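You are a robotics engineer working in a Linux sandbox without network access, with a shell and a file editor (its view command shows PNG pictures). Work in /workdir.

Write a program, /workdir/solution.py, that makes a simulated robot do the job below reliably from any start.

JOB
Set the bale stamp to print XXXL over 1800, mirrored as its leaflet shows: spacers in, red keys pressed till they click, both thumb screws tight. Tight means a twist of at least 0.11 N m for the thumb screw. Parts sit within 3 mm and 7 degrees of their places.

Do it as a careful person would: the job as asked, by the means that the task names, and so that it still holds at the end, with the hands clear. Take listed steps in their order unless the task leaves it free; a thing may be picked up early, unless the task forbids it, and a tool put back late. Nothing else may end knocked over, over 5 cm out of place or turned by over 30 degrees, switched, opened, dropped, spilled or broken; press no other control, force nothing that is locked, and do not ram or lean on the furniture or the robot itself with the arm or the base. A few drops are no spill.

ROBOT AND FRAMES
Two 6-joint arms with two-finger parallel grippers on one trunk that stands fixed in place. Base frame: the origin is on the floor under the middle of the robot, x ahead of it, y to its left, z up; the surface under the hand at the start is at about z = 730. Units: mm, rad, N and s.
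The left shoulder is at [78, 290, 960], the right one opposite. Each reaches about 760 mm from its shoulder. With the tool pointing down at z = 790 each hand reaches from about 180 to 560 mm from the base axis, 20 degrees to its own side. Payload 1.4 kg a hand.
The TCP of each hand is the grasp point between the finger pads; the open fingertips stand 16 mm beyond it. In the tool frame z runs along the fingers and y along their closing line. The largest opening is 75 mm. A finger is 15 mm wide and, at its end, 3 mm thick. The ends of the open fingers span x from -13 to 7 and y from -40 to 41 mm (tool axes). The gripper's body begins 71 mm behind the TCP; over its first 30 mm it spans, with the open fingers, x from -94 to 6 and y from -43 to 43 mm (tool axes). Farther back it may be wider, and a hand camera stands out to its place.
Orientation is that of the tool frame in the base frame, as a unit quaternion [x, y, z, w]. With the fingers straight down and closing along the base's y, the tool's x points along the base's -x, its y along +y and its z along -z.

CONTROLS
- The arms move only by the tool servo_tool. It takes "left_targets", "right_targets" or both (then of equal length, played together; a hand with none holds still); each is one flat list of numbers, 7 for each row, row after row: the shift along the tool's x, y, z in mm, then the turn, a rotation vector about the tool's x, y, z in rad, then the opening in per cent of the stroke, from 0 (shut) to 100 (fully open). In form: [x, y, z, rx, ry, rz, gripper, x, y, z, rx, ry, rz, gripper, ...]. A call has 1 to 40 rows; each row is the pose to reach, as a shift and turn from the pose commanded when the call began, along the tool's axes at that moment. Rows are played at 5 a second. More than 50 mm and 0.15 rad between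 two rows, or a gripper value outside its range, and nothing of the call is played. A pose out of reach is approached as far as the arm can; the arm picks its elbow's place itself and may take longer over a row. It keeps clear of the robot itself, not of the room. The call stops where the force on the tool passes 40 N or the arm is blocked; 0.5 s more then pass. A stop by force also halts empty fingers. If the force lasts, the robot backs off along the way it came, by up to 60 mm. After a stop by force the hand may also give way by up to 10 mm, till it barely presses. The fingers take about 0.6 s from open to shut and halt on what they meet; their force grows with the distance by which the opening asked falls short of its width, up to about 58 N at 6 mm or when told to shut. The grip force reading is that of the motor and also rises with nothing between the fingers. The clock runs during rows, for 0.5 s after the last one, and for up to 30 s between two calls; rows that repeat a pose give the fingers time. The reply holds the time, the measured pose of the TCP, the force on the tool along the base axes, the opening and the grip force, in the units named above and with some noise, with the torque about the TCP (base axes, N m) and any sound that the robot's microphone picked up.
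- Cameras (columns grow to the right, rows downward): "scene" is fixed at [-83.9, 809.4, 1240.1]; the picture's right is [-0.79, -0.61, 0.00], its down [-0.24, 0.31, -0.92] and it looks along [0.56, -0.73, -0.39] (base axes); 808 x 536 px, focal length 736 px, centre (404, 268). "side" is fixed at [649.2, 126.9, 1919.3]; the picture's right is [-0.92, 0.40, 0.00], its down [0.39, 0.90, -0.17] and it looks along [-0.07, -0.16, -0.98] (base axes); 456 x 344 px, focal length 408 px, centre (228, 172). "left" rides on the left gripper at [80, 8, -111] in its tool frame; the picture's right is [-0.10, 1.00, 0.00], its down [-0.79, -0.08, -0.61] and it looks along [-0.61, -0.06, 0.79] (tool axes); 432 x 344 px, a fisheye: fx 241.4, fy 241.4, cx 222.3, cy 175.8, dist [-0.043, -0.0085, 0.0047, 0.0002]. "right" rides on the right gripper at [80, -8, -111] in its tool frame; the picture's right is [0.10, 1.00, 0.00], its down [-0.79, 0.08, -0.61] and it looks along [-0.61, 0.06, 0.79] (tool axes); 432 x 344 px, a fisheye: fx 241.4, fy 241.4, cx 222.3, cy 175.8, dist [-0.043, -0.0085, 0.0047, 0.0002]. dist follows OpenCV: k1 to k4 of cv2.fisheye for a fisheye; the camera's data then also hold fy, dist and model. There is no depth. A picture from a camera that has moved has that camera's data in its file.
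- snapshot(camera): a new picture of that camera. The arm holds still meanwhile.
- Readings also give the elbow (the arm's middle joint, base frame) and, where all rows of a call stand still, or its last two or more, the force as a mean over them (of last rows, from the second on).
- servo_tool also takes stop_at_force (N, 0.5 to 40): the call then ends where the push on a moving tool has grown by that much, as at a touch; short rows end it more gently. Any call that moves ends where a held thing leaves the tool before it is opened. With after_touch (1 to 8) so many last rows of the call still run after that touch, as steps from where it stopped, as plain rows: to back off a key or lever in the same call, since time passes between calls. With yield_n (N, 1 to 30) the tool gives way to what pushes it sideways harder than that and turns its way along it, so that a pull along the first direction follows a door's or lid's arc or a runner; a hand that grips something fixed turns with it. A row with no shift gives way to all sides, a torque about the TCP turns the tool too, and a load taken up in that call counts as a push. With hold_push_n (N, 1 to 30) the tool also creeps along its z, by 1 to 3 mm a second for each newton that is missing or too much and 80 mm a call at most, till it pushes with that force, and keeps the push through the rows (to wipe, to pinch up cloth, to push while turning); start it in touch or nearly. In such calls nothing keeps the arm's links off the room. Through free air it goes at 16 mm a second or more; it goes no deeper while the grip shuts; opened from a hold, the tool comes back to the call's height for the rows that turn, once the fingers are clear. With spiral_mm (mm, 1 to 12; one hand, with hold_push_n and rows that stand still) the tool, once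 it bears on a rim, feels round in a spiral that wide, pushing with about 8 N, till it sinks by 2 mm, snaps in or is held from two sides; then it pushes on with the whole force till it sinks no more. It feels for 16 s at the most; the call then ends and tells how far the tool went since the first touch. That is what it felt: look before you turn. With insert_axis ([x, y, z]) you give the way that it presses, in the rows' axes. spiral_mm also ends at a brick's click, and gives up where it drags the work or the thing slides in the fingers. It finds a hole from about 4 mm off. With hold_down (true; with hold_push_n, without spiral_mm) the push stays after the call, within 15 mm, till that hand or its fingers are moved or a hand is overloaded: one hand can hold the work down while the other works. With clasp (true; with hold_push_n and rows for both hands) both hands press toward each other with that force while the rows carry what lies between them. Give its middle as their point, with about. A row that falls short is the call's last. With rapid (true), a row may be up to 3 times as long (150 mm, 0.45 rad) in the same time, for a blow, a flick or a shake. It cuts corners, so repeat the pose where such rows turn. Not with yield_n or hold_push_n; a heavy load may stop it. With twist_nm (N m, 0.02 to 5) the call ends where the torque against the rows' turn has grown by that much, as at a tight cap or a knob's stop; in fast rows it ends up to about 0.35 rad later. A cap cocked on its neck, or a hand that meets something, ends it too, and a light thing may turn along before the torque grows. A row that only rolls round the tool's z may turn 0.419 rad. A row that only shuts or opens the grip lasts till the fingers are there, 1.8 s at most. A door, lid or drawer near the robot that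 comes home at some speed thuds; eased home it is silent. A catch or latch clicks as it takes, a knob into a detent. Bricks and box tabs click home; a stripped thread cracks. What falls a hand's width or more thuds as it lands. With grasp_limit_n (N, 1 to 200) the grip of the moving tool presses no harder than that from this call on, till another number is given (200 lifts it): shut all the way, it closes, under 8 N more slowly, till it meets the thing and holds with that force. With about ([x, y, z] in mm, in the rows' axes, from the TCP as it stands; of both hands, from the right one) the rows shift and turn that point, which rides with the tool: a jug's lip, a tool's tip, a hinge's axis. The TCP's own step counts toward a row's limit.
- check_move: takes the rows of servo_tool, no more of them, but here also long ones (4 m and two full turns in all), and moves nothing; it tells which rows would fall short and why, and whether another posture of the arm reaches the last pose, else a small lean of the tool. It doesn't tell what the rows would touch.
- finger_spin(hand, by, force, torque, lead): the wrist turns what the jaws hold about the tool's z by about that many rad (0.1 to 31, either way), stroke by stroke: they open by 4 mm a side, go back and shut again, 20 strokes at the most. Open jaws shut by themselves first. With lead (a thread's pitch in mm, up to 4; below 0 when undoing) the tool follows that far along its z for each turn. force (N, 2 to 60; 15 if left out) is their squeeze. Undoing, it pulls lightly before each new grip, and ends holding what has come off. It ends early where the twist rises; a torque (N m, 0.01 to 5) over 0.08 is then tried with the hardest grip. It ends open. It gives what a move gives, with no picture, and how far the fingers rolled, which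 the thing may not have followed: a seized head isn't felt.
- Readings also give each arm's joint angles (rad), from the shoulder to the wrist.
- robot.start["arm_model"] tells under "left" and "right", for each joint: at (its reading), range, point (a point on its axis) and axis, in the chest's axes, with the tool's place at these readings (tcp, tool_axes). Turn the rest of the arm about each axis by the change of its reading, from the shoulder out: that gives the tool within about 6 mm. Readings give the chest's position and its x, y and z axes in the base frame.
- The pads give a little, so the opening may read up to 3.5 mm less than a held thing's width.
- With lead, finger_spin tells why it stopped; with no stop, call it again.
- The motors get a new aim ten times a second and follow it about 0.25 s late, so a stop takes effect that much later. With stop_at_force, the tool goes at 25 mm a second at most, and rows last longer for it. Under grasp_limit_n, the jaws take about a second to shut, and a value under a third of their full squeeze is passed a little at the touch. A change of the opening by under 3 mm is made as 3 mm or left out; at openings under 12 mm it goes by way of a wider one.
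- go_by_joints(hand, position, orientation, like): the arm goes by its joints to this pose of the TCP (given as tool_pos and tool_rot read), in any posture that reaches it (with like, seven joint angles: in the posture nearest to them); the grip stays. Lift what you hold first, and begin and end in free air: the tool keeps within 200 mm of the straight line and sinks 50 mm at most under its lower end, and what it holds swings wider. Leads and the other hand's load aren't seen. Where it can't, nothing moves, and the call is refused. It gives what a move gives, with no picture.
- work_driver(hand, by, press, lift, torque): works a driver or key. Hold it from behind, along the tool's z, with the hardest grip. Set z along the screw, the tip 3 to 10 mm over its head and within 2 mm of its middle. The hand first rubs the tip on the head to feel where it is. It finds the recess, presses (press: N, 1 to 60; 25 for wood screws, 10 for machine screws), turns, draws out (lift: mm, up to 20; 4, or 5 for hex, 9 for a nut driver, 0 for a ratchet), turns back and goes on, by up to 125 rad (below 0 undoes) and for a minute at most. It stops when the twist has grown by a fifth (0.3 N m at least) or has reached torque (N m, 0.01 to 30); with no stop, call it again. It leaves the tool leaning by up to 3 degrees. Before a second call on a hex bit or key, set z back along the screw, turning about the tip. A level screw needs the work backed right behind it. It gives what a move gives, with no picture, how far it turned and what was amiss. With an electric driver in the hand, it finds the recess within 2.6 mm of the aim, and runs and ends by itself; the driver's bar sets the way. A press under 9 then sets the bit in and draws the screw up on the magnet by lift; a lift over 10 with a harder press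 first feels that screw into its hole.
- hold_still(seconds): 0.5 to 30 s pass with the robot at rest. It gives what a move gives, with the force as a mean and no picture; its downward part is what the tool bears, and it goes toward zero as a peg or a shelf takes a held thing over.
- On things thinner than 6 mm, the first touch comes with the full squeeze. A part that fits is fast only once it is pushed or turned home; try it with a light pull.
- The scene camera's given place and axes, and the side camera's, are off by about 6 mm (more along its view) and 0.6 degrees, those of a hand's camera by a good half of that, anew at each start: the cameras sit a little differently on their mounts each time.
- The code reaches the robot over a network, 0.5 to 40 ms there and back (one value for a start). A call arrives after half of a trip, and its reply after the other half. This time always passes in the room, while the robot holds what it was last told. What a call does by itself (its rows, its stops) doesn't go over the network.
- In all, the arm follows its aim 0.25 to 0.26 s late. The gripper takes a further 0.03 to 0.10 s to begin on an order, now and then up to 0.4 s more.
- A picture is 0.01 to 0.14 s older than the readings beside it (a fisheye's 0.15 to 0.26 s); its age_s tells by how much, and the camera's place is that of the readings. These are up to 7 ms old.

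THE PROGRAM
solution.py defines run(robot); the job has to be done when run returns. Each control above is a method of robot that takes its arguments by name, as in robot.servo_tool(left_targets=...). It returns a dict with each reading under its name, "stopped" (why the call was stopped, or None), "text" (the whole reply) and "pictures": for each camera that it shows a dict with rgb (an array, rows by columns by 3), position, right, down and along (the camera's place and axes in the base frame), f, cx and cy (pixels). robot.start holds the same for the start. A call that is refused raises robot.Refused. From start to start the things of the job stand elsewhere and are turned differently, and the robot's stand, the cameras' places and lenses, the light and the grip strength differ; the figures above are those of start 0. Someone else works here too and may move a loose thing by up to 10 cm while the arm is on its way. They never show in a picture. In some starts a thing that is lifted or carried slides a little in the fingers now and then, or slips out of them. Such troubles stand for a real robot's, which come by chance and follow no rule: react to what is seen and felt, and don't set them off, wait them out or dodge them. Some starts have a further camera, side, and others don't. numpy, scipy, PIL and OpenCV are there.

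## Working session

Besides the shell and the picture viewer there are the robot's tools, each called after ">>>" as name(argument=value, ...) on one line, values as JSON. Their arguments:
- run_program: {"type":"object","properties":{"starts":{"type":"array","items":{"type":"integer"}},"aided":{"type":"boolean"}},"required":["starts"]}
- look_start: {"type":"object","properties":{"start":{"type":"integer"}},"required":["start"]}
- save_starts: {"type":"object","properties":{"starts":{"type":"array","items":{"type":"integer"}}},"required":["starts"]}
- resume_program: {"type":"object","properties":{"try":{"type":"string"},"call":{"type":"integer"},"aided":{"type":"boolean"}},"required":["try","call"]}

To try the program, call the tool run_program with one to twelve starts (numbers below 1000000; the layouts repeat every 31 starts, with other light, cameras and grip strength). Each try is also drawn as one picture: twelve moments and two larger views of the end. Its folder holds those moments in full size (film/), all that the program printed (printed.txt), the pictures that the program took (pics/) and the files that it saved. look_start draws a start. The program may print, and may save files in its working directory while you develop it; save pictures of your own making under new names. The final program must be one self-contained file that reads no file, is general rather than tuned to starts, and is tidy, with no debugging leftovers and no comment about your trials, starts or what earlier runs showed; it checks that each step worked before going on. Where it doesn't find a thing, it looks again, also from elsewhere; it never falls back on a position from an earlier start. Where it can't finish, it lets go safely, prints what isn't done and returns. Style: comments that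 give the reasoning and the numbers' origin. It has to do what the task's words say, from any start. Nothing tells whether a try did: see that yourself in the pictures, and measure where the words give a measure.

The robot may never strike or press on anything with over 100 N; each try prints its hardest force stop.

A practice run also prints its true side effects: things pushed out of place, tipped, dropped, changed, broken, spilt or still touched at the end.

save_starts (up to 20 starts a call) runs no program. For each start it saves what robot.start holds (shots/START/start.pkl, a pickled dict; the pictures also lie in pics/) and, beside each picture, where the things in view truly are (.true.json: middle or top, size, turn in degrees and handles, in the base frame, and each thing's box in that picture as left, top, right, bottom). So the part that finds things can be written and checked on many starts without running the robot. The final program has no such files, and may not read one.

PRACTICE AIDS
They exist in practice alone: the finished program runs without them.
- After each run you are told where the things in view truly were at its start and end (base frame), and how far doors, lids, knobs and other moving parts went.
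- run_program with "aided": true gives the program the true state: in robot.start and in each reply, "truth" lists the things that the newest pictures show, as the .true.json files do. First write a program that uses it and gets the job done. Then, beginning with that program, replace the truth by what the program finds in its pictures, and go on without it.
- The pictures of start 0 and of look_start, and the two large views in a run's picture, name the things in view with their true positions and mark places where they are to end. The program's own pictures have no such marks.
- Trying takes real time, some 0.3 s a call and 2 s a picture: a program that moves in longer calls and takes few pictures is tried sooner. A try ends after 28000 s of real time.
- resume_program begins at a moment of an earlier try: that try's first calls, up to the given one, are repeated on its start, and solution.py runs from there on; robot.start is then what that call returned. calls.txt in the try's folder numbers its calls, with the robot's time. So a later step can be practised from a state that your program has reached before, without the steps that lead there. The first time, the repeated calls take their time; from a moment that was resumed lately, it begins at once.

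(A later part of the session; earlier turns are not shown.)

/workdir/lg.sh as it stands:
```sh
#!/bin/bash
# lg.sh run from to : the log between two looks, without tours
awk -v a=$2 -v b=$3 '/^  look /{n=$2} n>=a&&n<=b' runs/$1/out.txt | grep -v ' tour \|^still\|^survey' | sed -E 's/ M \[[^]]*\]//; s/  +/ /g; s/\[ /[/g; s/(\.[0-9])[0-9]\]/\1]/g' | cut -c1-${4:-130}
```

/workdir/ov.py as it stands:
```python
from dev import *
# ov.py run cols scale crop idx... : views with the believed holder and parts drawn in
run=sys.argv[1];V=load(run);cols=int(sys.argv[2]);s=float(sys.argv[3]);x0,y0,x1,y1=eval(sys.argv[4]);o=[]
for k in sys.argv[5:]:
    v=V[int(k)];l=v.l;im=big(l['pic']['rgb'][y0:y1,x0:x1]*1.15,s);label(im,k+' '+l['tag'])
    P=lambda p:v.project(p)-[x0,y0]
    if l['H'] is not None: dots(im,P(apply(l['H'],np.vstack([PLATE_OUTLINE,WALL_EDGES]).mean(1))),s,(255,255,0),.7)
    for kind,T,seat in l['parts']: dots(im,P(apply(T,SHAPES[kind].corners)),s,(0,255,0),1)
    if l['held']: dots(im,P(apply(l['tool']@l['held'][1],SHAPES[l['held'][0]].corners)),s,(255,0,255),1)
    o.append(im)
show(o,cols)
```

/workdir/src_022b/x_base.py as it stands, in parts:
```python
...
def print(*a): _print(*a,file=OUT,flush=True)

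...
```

>>> run_program(starts=[31,47,52,38,48,40,54,37,35,42], aided=true)

```text
start 31: the program ran to its end; ended at 1777 s after 772 calls; force stops 0; side effects: none; picture: runs/025_start31/film.png
truly, at the start (base frame, mm): letter x type middle [393.0, 57.0, 752.0], turned 30.0 degrees; letter x type middle [329.0, 327.0, 752.0], turned -40.0 degrees; letter x type middle [527.0, 214.0, 752.0], turned 6.0 degrees; letter l type middle [323.0, 236.0, 752.0], turned 121.0 degrees; spacer block middle [506.0, -226.0, 750.0], turned 126.0 degrees; figure one type middle [583.0, 314.0, 752.0], turned -96.0 degrees; figure eight type middle [466.0, -79.0, 752.0], turned 87.0 degrees; figure nought type middle [460.0, 216.0, 752.0], turned -13.0 degrees; figure nought type middle [426.0, 388.0, 741.0], turned -176.0 degrees; spacer block middle [679.0, -261.0, 741.0], turned -114.0 degrees; locking key middle [378.0, -94.0, 751.0], turned 99.0 degrees; locking key middle [582.0, -227.0, 751.0], turned 5.0 degrees; thumb screw middle [311.0, -5.0, 741.0], turned -100.0 degrees; thumb screw middle [343.0, -166.0, 751.0], turned -167.0 degrees; spare label bundle middle [385.0, -328.0, 742.0], turned -84.0 degrees; thread reel middle [465.0, -330.0, 757.0], turned 90.0 degrees
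truly, at the end (base frame, mm): letter x type middle [525.0, -35.0, 760.0], turned -64.0 degrees; letter x type middle [516.0, -17.0, 760.0], turned -64.0 degrees; letter x type middle [508.0, 1.0, 760.0], turned -64.0 degrees; letter l type middle [499.0, 18.0, 760.0], turned -64.0 degrees; spacer block middle [492.0, 34.0, 758.0], turned -64.0 degrees; figure one type middle [476.0, -62.0, 760.0], turned -64.0 degrees; figure eight type middle [469.0, -47.0, 760.0], turned 116.0 degrees; figure nought type middle [460.0, -28.0, 760.0], turned -64.0 degrees; figure nought type middle [450.0, -9.0, 760.0], turned 116.0 degrees; spacer block middle [442.0, 8.0, 758.0], turned -64.0 degrees; locking key middle [485.0, 48.0, 760.0], turned 116.0 degrees; locking key middle [434.0, 24.0, 759.0], turned 115.0 degrees; thumb screw middle [518.0, -85.0, 760.0], turned -73.0 degrees; thumb screw middle [443.0, 70.0, 760.0], turned -138.0 degrees; spare label bundle middle [385.0, -328.0, 742.0], turned -84.0 degrees; small square tray middle [420.0, -440.0, 741.0], turned -90.0 degrees
144 The stamp is set, its keys have clicked and its screws are tight.
1657 108

start 47: the program did not end by itself; ended at 1444 s after 568 calls; force stops 0; side effects: none; picture: runs/025_start47/film.png
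truly, at the start (base frame, mm): letter x type middle [347.0, 206.0, 752.0], turned -9.0 degrees; letter x type middle [456.0, 287.0, 752.0], turned -86.0 degrees; letter x type middle [338.0, -71.0, 752.0], turned 7.0 degrees; letter l type middle [327.0, 147.0, 752.0], turned 119.0 degrees; spacer block middle [538.0, -297.0, 750.0], turned -135.0 degrees; figure one type middle [395.0, 19.0, 752.0], turned -139.0 degrees; figure eight type middle [327.0, -169.0, 752.0], turned -53.0 degrees; figure nought type middle [444.0, -60.0, 752.0], turned 61.0 degrees; figure nought type middle [559.0, 204.0, 752.0], turned -44.0 degrees; spacer block middle [406.0, -136.0, 750.0], turned -108.0 degrees; locking key middle [620.0, -130.0, 751.0], turned -16.0 degrees; locking key middle [671.0, -69.0, 737.0], turned 166.0 degrees; thumb screw middle [443.0, -296.0, 751.0], turned 119.0 degrees; thumb screw middle [666.0, -217.0, 742.0], turned -87.0 degrees; figure seven type middle [370.0, 126.0, 752.0], turned -85.0 degrees; spare label bundle middle [385.0, -378.0, 742.0], turned -84.0 degrees
truly, at the end (base frame, mm): letter x type middle [514.0, -71.0, 760.0], turned -71.0 degrees; letter x type middle [521.0, -90.0, 760.0], turned -71.0 degrees; letter x type middle [527.0, -109.0, 760.0], turned 109.0 degrees; letter l type middle [508.0, -53.0, 760.0], turned -71.0 degrees; spacer block middle [502.0, -37.0, 758.0], turned -71.0 degrees; figure one type middle [476.0, -129.0, 760.0], turned -71.0 degrees; figure eight type middle [470.0, -113.0, 760.0], turned 109.0 degrees; figure nought type middle [463.0, -94.0, 760.0], turned 109.0 degrees; figure nought type middle [456.0, -73.0, 760.0], turned -71.0 degrees; spacer block middle [450.0, -56.0, 758.0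], turned -71.0 degrees; locking key middle [497.0, -21.0, 759.0], turned 108.0 degrees; locking key middle [444.0, -39.0, 759.0], turned -70.0 degrees; thumb screw middle [458.0, 6.0, 760.0], turned 141.0 degrees; thumb screw middle [410.0, -107.0, 751.0], turned -28.0 degrees; stamp type holder middle [499.0, -112.0, 749.0], turned -71.0 degrees; blue work board middle [485.0, 0.0, 742.0], turned -90.0 degrees
113 Looking again, as the holder is not where it was.

start 52: the program ran to its end; ended at 2063 s after 884 calls; force stops 0; side effects: none; picture: runs/025_start52/film.png
truly, at the start (base frame, mm): letter x type middle [328.0, 230.0, 752.0], turned -94.0 degrees; letter x type middle [564.0, 340.0, 741.0], turned -178.0 degrees; letter x type middle [613.0, 188.0, 752.0], turned -168.0 degrees; letter l type middle [401.0, 202.0, 752.0], turned 140.0 degrees; spacer block middle [669.0, -38.0, 738.0], turned -119.0 degrees; figure one type middle [433.0, 131.0, 752.0], turned -139.0 degrees; figure eight type middle [441.0, 341.0, 740.0], turned -171.0 degrees; figure nought type middle [497.0, 356.0, 741.0], turned 138.0 degrees; figure nought type middle [290.0, -12.0, 742.0], turned -133.0 degrees; spacer block middle [459.0, -286.0, 750.0], turned -75.0 degrees; locking key middle [628.0, -280.0, 751.0], turned -22.0 degrees; locking key middle [678.0, -157.0, 737.0], turned -138.0 degrees; thumb screw middle [438.0, -142.0, 751.0], turned 111.0 degrees; thumb screw middle [624.0, -95.0, 751.0], turned 106.0 degrees; figure seven type middle [370.0, 126.0, 752.0], turned -85.0 degrees; letter m type middle [435.0, 64.0, 752.0], turned -95.0 degrees
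truly, at the end (base frame, mm): letter x type middle [548.0, -69.0, 760.0], turned -87.0 degrees; letter x type middle [546.0, -49.0, 760.0], turned -87.0 degrees; letter x type middle [549.0, -89.0, 760.0], turned 94.0 degrees; letter l type middle [545.0, -30.0, 760.0], turned -86.0 degrees; spacer block middle [488.0, -16.0, 758.0], turned 93.0 degrees; figure one type middle [494.0, -95.0, 760.0], turned -86.0 degrees; figure eight type middle [492.0, -77.0, 760.0], turned -86.0 degrees; figure nought type middle [491.0, -57.0, 760.0], turned 94.0 degrees; figure nought type middle [489.0, -35.0, 760.0], turned 94.0 degrees; spacer block middle [544.0, -13.0, 758.0], turned 93.0 degrees; locking key middle [543.0, 4.0, 759.0], turned 94.0 degrees; locking key middle [487.0, 1.0, 759.0], turned -86.0 degrees; thumb screw middle [513.0, 41.0, 760.0], turned -46.0 degrees; thumb screw middle [524.0, -131.0, 760.0], turned 116.0 degrees; spare label bundle middle [385.0, -378.0, 742.0], turned -84.0 degrees; thread reel middle [465.0, -380.0, 757.0], turned 90.0 degrees
174 The stamp is set, its keys have clicked and its screws are tight.
1815 130

start 38: the program ran to its end; ended at 1358 s after 552 calls; force stops 0; side effects: none; picture: runs/025_start38/film.png
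truly, at the start (base frame, mm): letter x type middle [527.0, 228.0, 752.0], turned 172.0 degrees; letter x type middle [433.0, 110.0, 752.0], turned 142.0 degrees; letter x type middle [587.0, 265.0, 752.0], turned 97.0 degrees; letter l type middle [402.0, 350.0, 752.0], turned -142.0 degrees; spacer block middle [582.0, 202.0, 750.0], turned 152.0 degrees; figure one type middle [692.0, 60.0, 752.0], turned -101.0 degrees; figure eight type middle [570.0, 360.0, 752.0], turned -166.0 degrees; figure nought type middle [456.0, 159.0, 752.0], turned 12.0 degrees; figure nought type middle [381.0, 237.0, 752.0], turned 51.0 degrees; spacer block middle [464.0, 43.0, 750.0], turned 18.0 degrees; locking key middle [379.0, 3.0, 751.0], turned -44.0 degrees; locking key middle [393.0, -159.0, 751.0], turned -111.0 degrees; thumb screw middle [693.0, -213.0, 751.0], turned 131.0 degrees; thumb screw middle [605.0, -218.0, 751.0], turned -12.0 degrees; figure seven type middle [420.0, 176.0, 752.0], turned -85.0 degrees; spare label bundle middle [435.0, -328.0, 742.0], turned -84.0 degrees
truly, at the end (base frame, mm): letter x type middle [520.0, -38.0, 760.0], turned 92.0 degrees; letter x type middle [521.0, -58.0, 760.0], turned 92.0 degrees; letter x type middle [522.0, -78.0, 760.0], turned 92.0 degrees; letter l type middle [519.0, -19.0, 760.0], turned -88.0 degrees; spacer block middle [462.0, -3.0, 758.0], turned 93.0 degrees; figure one type middle [466.0, -82.0, 760.0], turned -87.0 degrees; figure eight type middle [465.0, -65.0, 760.0], turned 92.0 degrees; figure nought type middle [463.0, -23.0, 760.0], turned -88.0 degrees; figure nought type middle [464.0, -44.0, 760.0], turned -88.0 degrees; spacer block middle [518.0, -1.0, 758.0], turned -87.0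 degrees; locking key middle [518.0, 15.0, 759.0], turned -86.0 degrees; locking key middle [462.0, 13.0, 759.0], turned -88.0 degrees; thumb screw middle [495.0, -120.0, 760.0], turned 127.0 degrees; thumb screw middle [488.0, 52.0, 760.0], turned -26.0 degrees; spare label bundle middle [435.0, -328.0, 742.0], turned -84.0 degrees; small square tray middle [470.0, -440.0, 741.0], turned -90.0 degrees
105 The stamp is set, its keys have clicked and its screws are tight.
1293 86

start 48: the program ran to its end; ended at 3603 s after 1059 calls; force stops 0; side effects: none; picture: runs/025_start48/film.png
truly, at the start (base frame, mm): letter x type middle [531.0, 151.0, 752.0], turned -115.0 degrees; letter x type middle [390.0, 397.0, 752.0], turned -35.0 degrees; letter x type middle [369.0, 346.0, 752.0], turned 8.0 degrees; letter l type middle [318.0, 451.0, 741.0], turned 179.0 degrees; spacer block middle [192.0, 66.0, 741.0], turned -104.0 degrees; figure one type middle [235.0, 327.0, 752.0], turned 79.0 degrees; figure eight type middle [190.0, 277.0, 740.0], turned -31.0 degrees; figure nought type middle [473.0, 226.0, 752.0], turned 101.0 degrees; figure nought type middle [494.0, 374.0, 752.0], turned -42.0 degrees; spacer block middle [236.0, -142.0, 750.0], turned 42.0 degrees; locking key middle [192.0, -78.0, 741.0], turned -112.0 degrees; locking key middle [206.0, 10.0, 741.0], turned 70.0 degrees; thumb screw middle [301.0, 50.0, 751.0], turned -60.0 degrees; thumb screw middle [561.0, -26.0, 741.0], turned -178.0 degrees; blue work board middle [385.0, 100.0, 742.0], turned -90.0 degrees; figure seven type middle [270.0, 226.0, 752.0], turned -85.0 degrees
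truly, at the end (base frame, mm): letter x type middle [451.0, 76.0, 760.0], turned 89.0 degrees; letter x type middle [451.0, 56.0, 760.0], turned -91.0 degrees; letter x type middle [450.0, 36.0, 760.0], turned -91.0 degrees; letter l type middle [451.0, 95.0, 760.0], turned -91.0 degrees; spacer block middle [192.0, 66.0, 741.0], turned -104.0 degrees; figure one type middle [395.0, 34.0, 760.0], turned -90.0 degrees; figure eight type middle [394.0, 51.0, 760.0], turned 90.0 degrees; figure nought type middle [395.0, 93.0, 760.0], turned 89.0 degrees; figure nought type middle [395.0, 71.0, 760.0], turned -90.0 degrees; spacer block middle [451.0, 112.0, 758.0], turned 90.0 degrees; locking key middle [192.0, -78.0, 741.0], turned -112.0 degrees; locking key middle [206.0, 10.0, 741.0], turned 70.0 degrees; thumb screw middle [301.0, 50.0, 751.0], turned -60.0 degrees; thumb screw middle [561.0, -26.0, 741.0], turned -178.0 degrees; small square tray middle [320.0, -390.0, 741.0], turned -90.0 degrees; thread reel middle [365.0, -280.0, 757.0], turned 90.0 degrees
solution.py:1568: RuntimeWarning: Mean of empty slice.
  spill.append(view.materials[material][grown(outline, 5) & ~grown(outline, 2)].mean())
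  ret = ret.dtype.type(ret / rcount)
56 Looking again, as a part slipped out of the fingers.
89 Looking again, as the narrow did not come to rest as it was put down.
106 Looking again, as the spacer could not be gripped as it was seen.
148 Looking again, as no loose spacer was found.
174 Looking again, as no loose spacer was found.
201 Looking again, as the spacer could not be gripped as it was seen.
228 Looking again, as the spacer could not be gripped as it was seen.
256 Looking again, as the spacer could not be gripped as it was seen.
283 Looking again, as no loose spacer was found.
311 Looking again, as the spacer could not be gripped as it was seen.
337 Looking again, as Matrix is not positive definite.
364 Looking again, as the spacer could not be gripped as it was seen.
391 Looking again, as no loose spacer was found.
418 Looking again, as the spacer could not be gripped as it was seen.
445 Looking again, as no loose spacer was found.
445 Not done: spacer, key, key, screw, screw.
2943 757

start 40: the program ran to its end; ended at 1478 s after 595 calls; force stops 0; side effects: none; picture: runs/025_start40/film.png
truly, at the start (base frame, mm): letter x type middle [355.0, -121.0, 742.0], turned -75.0 degrees; letter x type middle [385.0, -12.0, 752.0], turned 173.0 degrees; letter x type middle [473.0, 241.0, 752.0], turned -97.0 degrees; letter l type middle [615.0, 165.0, 752.0], turned 79.0 degrees; spacer block middle [603.0, 107.0, 750.0], turned 65.0 degrees; figure one type middle [481.0, 81.0, 752.0], turned 97.0 degrees; figure eight type middle [387.0, 192.0, 752.0], turned 50.0 degrees; figure nought type middle [498.0, -35.0, 752.0], turned -92.0 degrees; figure nought type middle [381.0, -71.0, 752.0], turned -141.0 degrees; spacer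 block middle [732.0, -138.0, 738.0], turned 180.0 degrees; locking key middle [501.0, -211.0, 751.0], turned 165.0 degrees; locking key middle [374.0, -274.0, 751.0], turned -171.0 degrees; thumb screw middle [376.0, -218.0, 751.0], turned -173.0 degrees; thumb screw middle [453.0, -324.0, 751.0], turned -66.0 degrees; spare label bundle middle [435.0, -428.0, 742.0], turned -84.0 degrees; blue work board middle [535.0, -50.0, 742.0], turned -90.0 degrees
truly, at the end (base frame, mm): letter x type middle [521.0, -132.0, 760.0], turned -79.0 degrees; letter x type middle [524.0, -152.0, 760.0], turned -79.0 degrees; letter x type middle [517.0, -112.0, 760.0], turned -79.0 degrees; letter l type middle [513.0, -94.0, 760.0], turned -79.0 degrees; spacer block middle [510.0, -77.0, 758.0], turned 101.0 degrees; figure one type middle [470.0, -165.0, 760.0], turned -79.0 degrees; figure eight type middle [466.0, -148.0, 760.0], turned -79.0 degrees; figure nought type middle [458.0, -106.0, 760.0], turned -79.0 degrees; figure nought type middle [462.0, -127.0, 760.0], turned -79.0 degrees; spacer block middle [455.0, -88.0, 758.0], turned -79.0 degrees; locking key middle [507.0, -60.0, 759.0], turned 101.0 degrees; locking key middle [452.0, -71.0, 759.0], turned -79.0 degrees; thumb screw middle [504.0, -197.0, 760.0], turned -156.0 degrees; thumb screw middle [472.0, -28.0, 760.0], turned -52.0 degrees; spare label bundle middle [435.0, -428.0, 742.0], turned -84.0 degrees; thread reel middle [515.0, -430.0, 757.0], turned 90.0 degrees
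111 The stamp is set, its keys have clicked and its screws are tight.
1385 89

start 54: the program ran to its end; ended at 2189 s after 889 calls; force stops 0; side effects: none; picture: runs/025_start54/film.png
truly, at the start (base frame, mm): letter x type middle [523.0, 409.0, 742.0], turned 98.0 degrees; letter x type middle [482.0, 239.0, 752.0], turned -27.0 degrees; letter x type middle [586.0, 267.0, 752.0], turned -106.0 degrees; letter l type middle [482.0, -181.0, 752.0], turned -59.0 degrees; spacer block middle [401.0, -160.0, 750.0], turned 90.0 degrees; figure one type middle [296.0, 139.0, 741.0], turned 73.0 degrees; figure eight type middle [529.0, 318.0, 752.0], turned 134.0 degrees; figure nought type middle [424.0, -3.0, 752.0], turned -140.0 degrees; figure nought type middle [627.0, 112.0, 752.0], turned -113.0 degrees; spacer block middle [512.0, 175.0, 750.0], turned -80.0 degrees; locking key middle [328.0, -151.0, 751.0], turned 101.0 degrees; locking key middle [433.0, -210.0, 751.0], turned -73.0 degrees; thumb screw middle [560.0, -160.0, 751.0], turned 31.0 degrees; thumb screw middle [465.0, -266.0, 751.0], turned -83.0 degrees; figure seven type middle [370.0, 176.0, 752.0], turned -85.0 degrees; blue work board middle [485.0, 50.0, 742.0], turned -90.0 degrees
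truly, at the end (base frame, mm): letter x type middle [504.0, -4.0, 760.0], turned 122.0 degrees; letter x type middle [525.0, -38.0, 760.0], turned -58.0 degrees; letter x type middle [514.0, -21.0, 760.0], turned 122.0 degrees; letter l type middle [494.0, 12.0, 760.0], turned -58.0 degrees; spacer block middle [437.0, -4.0, 758.0], turned 122.0 degrees; figure one type middle [479.0, -70.0, 760.0], turned -58.0 degrees; figure eight type middle [470.0, -56.0, 760.0], turned 122.0 degrees; figure nought type middle [459.0, -38.0, 760.0], turned -58.0 degrees; figure nought type middle [448.0, -20.0, 760.0], turned 122.0 degrees; spacer block middle [484.0, 27.0, 758.0], turned -58.0 degrees; locking key middle [475.0, 41.0, 759.0], turned 123.0 degrees; locking key middle [428.0, 11.0, 759.0], turned -58.0 degrees; thumb screw middle [432.0, 58.0, 760.0], turned 162.0 degrees; thumb screw middle [523.0, -88.0, 760.0], turned -49.0 degrees; spare label bundle middle [385.0, -328.0, 742.0], turned -84.0 degrees; thread reel middle [465.0, -330.0, 757.0], turned 90.0 degrees
174 Looking again, as the holder is not where it was.
193 The stamp is set, its keys have clicked and its screws are tight.
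1899 196

start 37: the program ran to its end; ended at 4607 s after 1173 calls; force stops 0; side effects: none; picture: runs/025_start37/film.png
truly, at the start (base frame, mm): letter x type middle [330.0, 0.0, 752.0], turned 39.0 degrees; letter x type middle [349.0, -41.0, 752.0], turned 172.0 degrees; letter x type middle [410.0, -54.0, 752.0], turned 152.0 degrees; letter l type middle [630.0, 275.0, 741.0], turned 148.0 degrees; spacer block middle [488.0, 168.0, 750.0], turned -126.0 degrees; figure one type middle [716.0, 89.0, 752.0], turned -9.0 degrees; figure eight type middle [660.0, 159.0, 752.0], turned -6.0 degrees; figure nought type middle [638.0, 37.0, 752.0], turned 160.0 degrees; figure nought type middle [617.0, 211.0, 752.0], turned 157.0 degrees; spacer block middle [319.0, -117.0, 750.0], turned 1.0 degrees; locking key middle [258.0, -278.0, 751.0], turned 38.0 degrees; locking key middle [219.0, -185.0, 751.0], turned -9.0 degrees; thumb screw middle [448.0, -313.0, 751.0], turned -117.0 degrees; thumb screw middle [202.0, -112.0, 751.0], turned -74.0 degrees; thread reel middle [202.0, -315.0, 757.0], turned 45.0 degrees; spare label bundle middle [146.0, -257.0, 742.0], turned -129.0 degrees
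truly, at the end (base frame, mm): letter x type middle [436.0, -149.0, 760.0], turned 69.0 degrees; letter x type middle [429.0, -168.0, 760.0], turned -111.0 degrees; letter x type middle [443.0, -131.0, 760.0], turned 69.0 degrees; letter l type middle [630.0, 275.0, 741.0], turned 148.0 degrees; spacer block middle [488.0, 168.0, 750.0], turned -126.0 degrees; figure one type middle [716.0, 89.0, 752.0], turned -9.0 degrees; figure eight type middle [660.0, 159.0, 752.0], turned -6.0 degrees; figure nought type middle [638.0, 37.0, 752.0], turned 160.0 degrees; figure nought type middle [617.0, 211.0, 752.0], turned 157.0 degrees; spacer block middle [319.0, -117.0, 750.0], turned 1.0 degrees; locking key middle [258.0, -278.0, 751.0], turned 38.0 degrees; locking key middle [219.0, -185.0, 751.0], turned -9.0 degrees; thumb screw middle [448.0, -313.0, 751.0], turned -117.0 degrees; thumb screw middle [201.0, -112.0, 751.0], turned -74.0 degrees; folded yellow t-shirt middle [265.0, -477.0, 761.0], turned -134.0 degrees; folded yellow t-shirt middle [275.0, -481.0, 740.0], turned -136.0 degrees
45 Looking again, as the X could not be gripped as it was seen.
82 Looking again, as no loose X was found.
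118 Looking again, as no loose X was found.
152 Looking again, as no loose X was found.
189 Looking again, as no loose L was found.
222 Looking again, as no loose L was found.
255 Looking again, as no loose L was found.
288 Looking again, as no loose L was found.
320 Looking again, as no loose L was found.
353 Looking again, as no loose L was found.
385 Looking again, as no loose L was found.
418 Looking again, as no loose L was found.
452 Looking again, as no loose L was found.
484 Looking again, as no loose L was found.
517 Looking again, as no loose L was found.
517 Not done: L, 1, 8, 0, 0, spacer, spacer, key, key, screw, screw.
3983 1287

start 35: the program ran to its end; ended at 2376 s after 843 calls; force stops 0; side effects: none; picture: runs/025_start35/film.png
truly, at the start (base frame, mm): letter x type middle [450.0, 322.0, 752.0], turned -51.0 degrees; letter x type middle [191.0, 372.0, 740.0], turned -17.0 degrees; letter x type middle [358.0, -32.0, 752.0], turned 132.0 degrees; letter l type middle [531.0, 136.0, 752.0], turned -66.0 degrees; spacer block middle [416.0, -254.0, 750.0], turned -139.0 degrees; figure one type middle [262.0, 222.0, 752.0], turned 86.0 degrees; figure eight type middle [196.0, 155.0, 741.0], turned -79.0 degrees; figure nought type middle [225.0, 79.0, 752.0], turned -138.0 degrees; figure nought type middle [324.0, 363.0, 752.0], turned 86.0 degrees; spacer block middle [282.0, -194.0, 750.0], turned 177.0 degrees; locking key middle [227.0, -128.0, 751.0], turned 82.0 degrees; locking key middle [363.0, -298.0, 741.0], turned -179.0 degrees; thumb screw middle [562.0, -122.0, 741.0], turned 8.0 degrees; thumb screw middle [290.0, 52.0, 751.0], turned -148.0 degrees; figure seven type middle [270.0, 176.0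, 752.0], turned -85.0 degrees; letter m type middle [335.0, 114.0, 752.0], turned -95.0 degrees
truly, at the end (base frame, mm): letter x type middle [478.0, 19.0, 760.0], turned -94.0 degrees; letter x type middle [479.0, 39.0, 760.0], turned 86.0 degrees; letter x type middle [477.0, -1.0, 760.0], turned -94.0 degrees; letter l type middle [481.0, 58.0, 760.0], turned -94.0 degrees; spacer block middle [482.0, 75.0, 758.0], turned -94.0 degrees; figure one type middle [421.0, 0.0, 760.0], turned -94.0 degrees; figure eight type middle [422.0, 17.0, 760.0], turned -94.0 degrees; figure nought type middle [425.0, 59.0, 760.0], turned 86.0 degrees; figure nought type middle [423.0, 38.0, 760.0], turned -94.0 degrees; spacer block middle [426.0, 78.0, 758.0], turned 86.0 degrees; locking key middle [483.0, 92.0, 759.0], turned 86.0 degrees; locking key middle [427.0, 95.0, 759.0], turned 86.0 degrees; thumb screw middle [446.0, -40.0, 760.0], turned -3.0 degrees; thumb screw middle [458.0, 132.0, 760.0], turned -154.0 degrees; thread reel middle [364.0, -342.0, 757.0], turned 90.0 degrees; small square tray middle [320.0, -440.0, 741.0], turned -90.0 degrees
26 Looking again, as the X could not be gripped as it was seen.
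43 Looking again, as a part slipped out of the fingers.
67 Looking again, as a part slipped out of the fingers.
93 Looking again, as the wide could not be gripped as it was seen.
145 Looking again, as the key could not be gripped as it was seen.
159 Looking again, as the key could not be gripped as it was seen.
217 The stamp is set, its keys have clicked and its screws are tight.
2007 277

start 42: the program ran to its end; ended at 2040 s after 781 calls; force stops 0; side effects: none; picture: runs/025_start42/film.png
truly, at the start (base frame, mm): letter x type middle [487.0, 256.0, 752.0], turned -37.0 degrees; letter x type middle [493.0, 59.0, 752.0], turned 130.0 degrees; letter x type middle [625.0, 317.0, 752.0], turned 74.0 degrees; letter l type middle [543.0, 419.0, 752.0], turned 111.0 degrees; spacer block middle [714.0, -97.0, 740.0], turned 119.0 degrees; figure one type middle [520.0, 7.0, 752.0], turned 161.0 degrees; figure eight type middle [462.0, 113.0, 752.0], turned -151.0 degrees; figure nought type middle [616.0, 370.0, 752.0], turned 82.0 degrees; figure nought type middle [456.0, 504.0, 741.0], turned -70.0 degrees; spacer block middle [576.0, -53.0, 750.0], turned -98.0 degrees; locking key middle [513.0, 145.0, 751.0], turned 63.0 degrees; locking key middle [494.0, -137.0, 751.0], turned 96.0 degrees; thumb screw middle [359.0, -50.0, 741.0], turned -93.0 degrees; thumb screw middle [611.0, -140.0, 751.0], turned -169.0 degrees; small square tray middle [470.0, -340.0, 741.0], turned -90.0 degrees; spare label bundle middle [435.0, -228.0, 742.0], turned -84.0 degrees
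truly, at the end (base frame, mm): letter x type middle [498.0, 28.0, 760.0], turned 64.0 degrees; letter x type middle [489.0, 10.0, 760.0], turned 64.0 degrees; letter x type middle [506.0, 46.0, 760.0], turned -116.0 degrees; letter l type middle [515.0, 63.0, 760.0], turned -116.0 degrees; spacer block middle [472.0, 103.0, 758.0], turned -116.0 degrees; figure one type middle [438.0, 33.0, 760.0], turned -116.0 degrees; figure eight type middle [445.0, 48.0, 760.0], turned -116.0 degrees; figure nought type middle [454.0, 67.0, 760.0], turned -116.0 degrees; figure nought type middle [464.0, 86.0, 760.0], turned -116.0 degrees; spacer block middle [523.0, 79.0, 758.0], turned -117.0 degrees; locking key middle [530.0, 94.0, 759.0], turned 64.0 degrees; locking key middle [480.0, 119.0, 759.0], turned 63.0 degrees; thumb screw middle [522.0, 140.0, 760.0], turned -103.0 degrees; thumb screw middle [446.0, -14.0, 760.0], turned 161.0 degrees; figure seven type middle [420.0, 276.0, 752.0], turned -85.0 degrees; small square tray middle [470.0, -340.0, 741.0], turned -90.0 degrees
73 Looking again, as a part slipped out of the fingers.
172 The stamp is set, its keys have clicked and its screws are tight.
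1706 158
```

```bash
cd /workdir; ls -la runs/025_start47; tail -5 runs/025_start47/calls.txt; cat runs/025_start47/printed.txt; ./lg.sh 025_start47 108 200 170 | tail -30; tail -3 runs/025_start47/out.txt; free -m; df -h /workdir | tail -1; du -sh runs
```

```text
total 1672
drwxr-xr-x  4 agent agent    4096 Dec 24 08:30 .
drwxr-xr-x 65 agent agent    4096 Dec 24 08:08 ..
-rw-r--r--  1 agent agent   12851 Jan  1  1970 calls.txt
drwxr-xr-x  2 agent agent    4096 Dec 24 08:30 film
-rw-r--r--  1 agent agent 1502270 Jan  1  1970 film.png
-rw-r--r--  1 agent agent   29211 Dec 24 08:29 out.txt
drwxr-xr-x  2 agent agent   12288 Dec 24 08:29 pics
-rw-r--r--  1 agent agent      54 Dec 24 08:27 printed.txt
-rw-r--r--  1 agent agent  123930 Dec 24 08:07 solution.py
564 1438.1 s servo_tool
565 1439.0 s servo_tool
566 1440.5 s servo_tool
567 1443.9 s servo_tool
568 1443.9 s snapshot
113 Looking again, as the holder is not where it was.
 land r look_from h12 off [-1.5 1.5 2.3] lag [3 2 -10 9 7 7] [-0.1, -0.2, 0.0] [0.24 0.71 1.17 1.2 1.6 -0.8]
 land l look_from h12 off [1.5 -0.4 -3.1] lag [4 5 -3 9 9 12] [1.0, -1.3, -0.3] [0.52 0.74 1.14 1.06 1.71 0.5]
 land l look_from h12 off [-1.7 -0.6 -5.6] lag [-2 11 -5 15 5 8] [3.5, -1.4, 1.0] [0.36 0.97 0.8 0.92 1.54 -0.0]
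 land l look_from h12 off [0.5 -0.5 -3.6] lag [2 4 4 5 7 10] [3.3, -1.1, 0.8] [0.22 0.93 0.87 0.99 1.9 0.7]
step at call 544
transfer screw [216.38 181.72 2.2 ] [-0.09 1. 0. ] right 4.26 False tilt 38 [35. 75. 12.2] [-1. 0. 0.]
 land r take h12 off [0.5 -0.2 3.7] lag [0 -4 -5 18 9 12] [-1.3, -0.5, 0.8] [0.16 1.04 1.08 0.29 1.65 0.0]
 look 125 r take [0.32 0.38 1.2] 0.59 0.17 [74.41 0.69 18.7] 
refit [0.05 0.02 0. -0. -0. -0.0] 0.67
 land r close_on h28 off [0. 0.5 3.9] lag [1 -2 -12 24 9 7] [-1.1, -0.1, 1.0] [0.17 1.12 1.09 0.21 1.68 0.0]
 shut r 1392.6 at [216.37 182.85 15.7] F [-0.7, -0.2, 4.6] w 23.0
 land r carry h12 off [-0.3 1.4 3. ] lag [1 3 -19 22 12 6] [-0.8, 0.1, 0.9] [0.4 1.13 0.85 0.8 0.99 -1.1]
 look 126 r carry [0.5 0.57 2.2] 0.73 0.51 [74.97 1.29 19.0] 
in hand [-1.25 0.40 0.5]
 down r 1402.8 at [33.69 74.64 28.4] F [-2.3, -0.8, -0.2] w 23.0
 look 127 r put_down [-0.11 -0.55 0.6] 0.56 0.48 [75.14 1.37 18.9] 
put [-0.54 3.22 0. 0. -0. -0.0] 0.55
step at call 556
transfer screw [34.77 77.93 12.2 ] [-1. 0.03 -0. ] left 3.11 False tilt 50 [105. -75. 11.1] [-0.02 0.07 1. ]
 look 128 l take [0.01 -0.72 -0.0] 0.80 0.67 [74.33 1.33 18.8] 
refit [1.37 -0.87 0. 0. -0. -0.0] 0.41
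 land l close_on h28 off [0.3 1.2 3. ] lag [2 -6 1 8 13 12] [0.6, 0.5, 0.4] [0.43 1.39 0.55 0.81 0.8 -1.0]
 shut l 1427.0 at [22.76 78.51 22.4] F [1.9, -1.2, 1.8] w 23.4
 look 129 l carry [0.45 -0.7 0.8 ] 0.85 0.60 [74.53 1.26 18.9] 
in hand [-1.50 0.40 0.7]
 down l 1438.1 at [107.93 -85.47 26.1] F [-1.0, 2.5, 0.9] w 23.4
 land l let_go h12 off [0.7 0.9 3.7] lag [0 -4 -6 14 10 13] [1.0, -0.6, 0.2] [1.15 1.04 1.16 0.79 2.21 -1.7]
 look 130 l put_down [0.14 -0.71 0.2 ] 0.85 0.62 [74.41 1.28 18.9] 
put [1.38 -0.46 0. -0. 0. -0.2] 0.72
step at call 568
  look 130 l put_down [ 0.14 -0.71  0.2 ] 0.85 0.62 [74.41  1.28 18.91] 
put [ 1.38 -0.46  0.   -0.    0.   -0.23] 0.72
step at call 568
               total        used        free      shared  buff/cache   available
Mem:            3984         384        3276          13         555        3599
Swap:              0           0           0
/dev/vda        252G  6.6G   75G   9% /
4.5G	runs
```

```bash
cd /workdir; /usr/bin/env python - <<'E'
import resource,sys,time
sys.argv=['x'];from plansim import *
t=time.time();sim(2);print(resource.getrusage(0).ru_maxrss/1e3,'MB',time.time()-t)
E
grep '^survey\|TROUBLE\|^transfer\|^drag' runs/025_start37/out.txt | cut -c1-400 | head -24
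```

```text
2 14 H[ 80. -90.]-20 n10 g0.0 clearX clears X:r12 X:l-12 X:l0 L:l0 1:l0 8:l-12 0:l0 0:l0 sp:l0 sp:r12 ke:l12 ke:r25 sc:r38 sc:l50
263.428 MB 14.079111576080322
survey spacer(156,-77)0.67 spacer(-165,-159)0.55 key(314,-6)0.71 1(-270,59)0.53 screw(203,154)0.68 8(-280,-31)0.46 X(82,-109)0.49 M(-65,-50)0.41 key(275,-99)0.67 X(48,-57)0.38 stand(244,100)0.67 stand(245,20)0.63 screw(237,-163)0.54 seated []
drag [100.   -70.     0.     0.     0.     0.44] ['X']
transfer X [ 47.59 -56.57  12.  ] [0. 0. 1.] right 1.07 False tilt 0 [  -0. -125.   12.] [0. 0. 1.]
drag [100.   -70.     0.     0.     0.     0.44] []
transfer X [  81.82 -108.96   12.  ] [0. 0. 1.] right 0.19 True tilt 0 [114.72  36.89  20.  ] [0. 0. 1.]
transfer X [  -1.04 -124.39   12.  ] [0. 0. 1.] right 0.19 True tilt 0 [96.4  28.75 20.  ] [0. 0. 1.]
TROUBLE the X could not be gripped as it was seen 
survey spacer(156,-77)0.67 spacer(-165,-159)0.55 key(314,-6)0.71 1(-270,59)0.53 screw(203,154)0.68 8(-280,-31)0.46 M(-65,-50)0.41 key(275,-99)0.67 stand(244,100)0.67 stand(245,20)0.63 screw(237,-163)0.54 X(67,-152)0.50 seated [0]
transfer X [  66.58 -152.4    12.  ] [0. 0. 1.] right 0.19 True tilt 0 [96.3  28.84 20.  ] [0. 0. 1.]
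TROUBLE no loose X was found 
survey spacer(156,-77)0.67 spacer(-165,-159)0.55 key(314,-6)0.71 screw(203,154)0.68 key(275,-99)0.67 stand(244,100)0.67 stand(245,20)0.63 screw(237,-163)0.54 1(-270,58)0.52 8(-280,-31)0.43 M(-64,-50)0.44 seated [0, 1]
TROUBLE no loose X was found 
survey spacer(156,-77)0.67 spacer(-165,-159)0.55 key(314,-6)0.71 screw(203,154)0.68 key(275,-99)0.67 stand(244,100)0.67 stand(245,20)0.63 screw(237,-163)0.54 1(-270,58)0.54 8(-280,-31)0.45 M(-64,-50)0.50 seated [0, 1]
TROUBLE no loose X was found 
survey spacer(156,-77)0.67 spacer(-165,-159)0.55 key(314,-6)0.71 screw(203,154)0.68 key(275,-99)0.67 stand(244,100)0.67 stand(245,20)0.63 screw(237,-163)0.54 1(-270,58)0.54 8(-280,-31)0.45 M(-64,-50)0.59 7(-126,-115)0.49 X(-83,-111)0.59 seated [0, 1]
transfer X [ -83.04 -110.85   12.  ] [0. 0. 1.] left 0.70 True tilt 50 [78.08 20.62 20.  ] [0. 0. 1.]
TROUBLE no loose L was found 
survey spacer(156,-77)0.67 spacer(-165,-159)0.55 key(314,-6)0.71 screw(203,154)0.68 key(275,-99)0.67 stand(244,100)0.67 stand(245,20)0.63 screw(237,-163)0.54 8(-280,-31)0.45 M(-64,-50)0.57 7(-126,-115)0.48 1(-270,58)0.50 seated [0, 1, 2]
TROUBLE no loose L was found 
survey spacer(156,-77)0.67 spacer(-165,-159)0.55 key(314,-6)0.71 screw(203,154)0.68 key(275,-99)0.67 stand(244,100)0.67 stand(245,20)0.63 screw(237,-163)0.54 1(-270,58)0.56 8(-280,-31)0.46 M(-64,-50)0.60 7(-126,-115)0.54 seated [0, 1, 2]
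TROUBLE no loose L was found 
survey spacer(156,-77)0.67 spacer(-165,-159)0.55 key(314,-6)0.71 screw(203,154)0.68 key(275,-99)0.67 stand(244,100)0.67 stand(245,20)0.63 screw(237,-163)0.54 1(-270,59)0.53 8(-280,-31)0.44 M(-64,-50)0.55 seated [0, 1, 2]
TROUBLE no loose L was found 
survey spacer(156,-77)0.67 spacer(-165,-159)0.55 key(314,-6)0.71 screw(203,154)0.68 key(275,-99)0.67 stand(244,100)0.67 stand(245,20)0.63 screw(237,-163)0.54 1(-270,58)0.55 8(-280,-31)0.51 M(-64,-50)0.58 7(-126,-115)0.46 seated [0, 1, 2]
```

```bash
cd /workdir; python ov.py 025_start37 3 1 0,0,432,344 0 1 2 3 4 5 6 7 8 9 10 11
```

```text
(no output)
```

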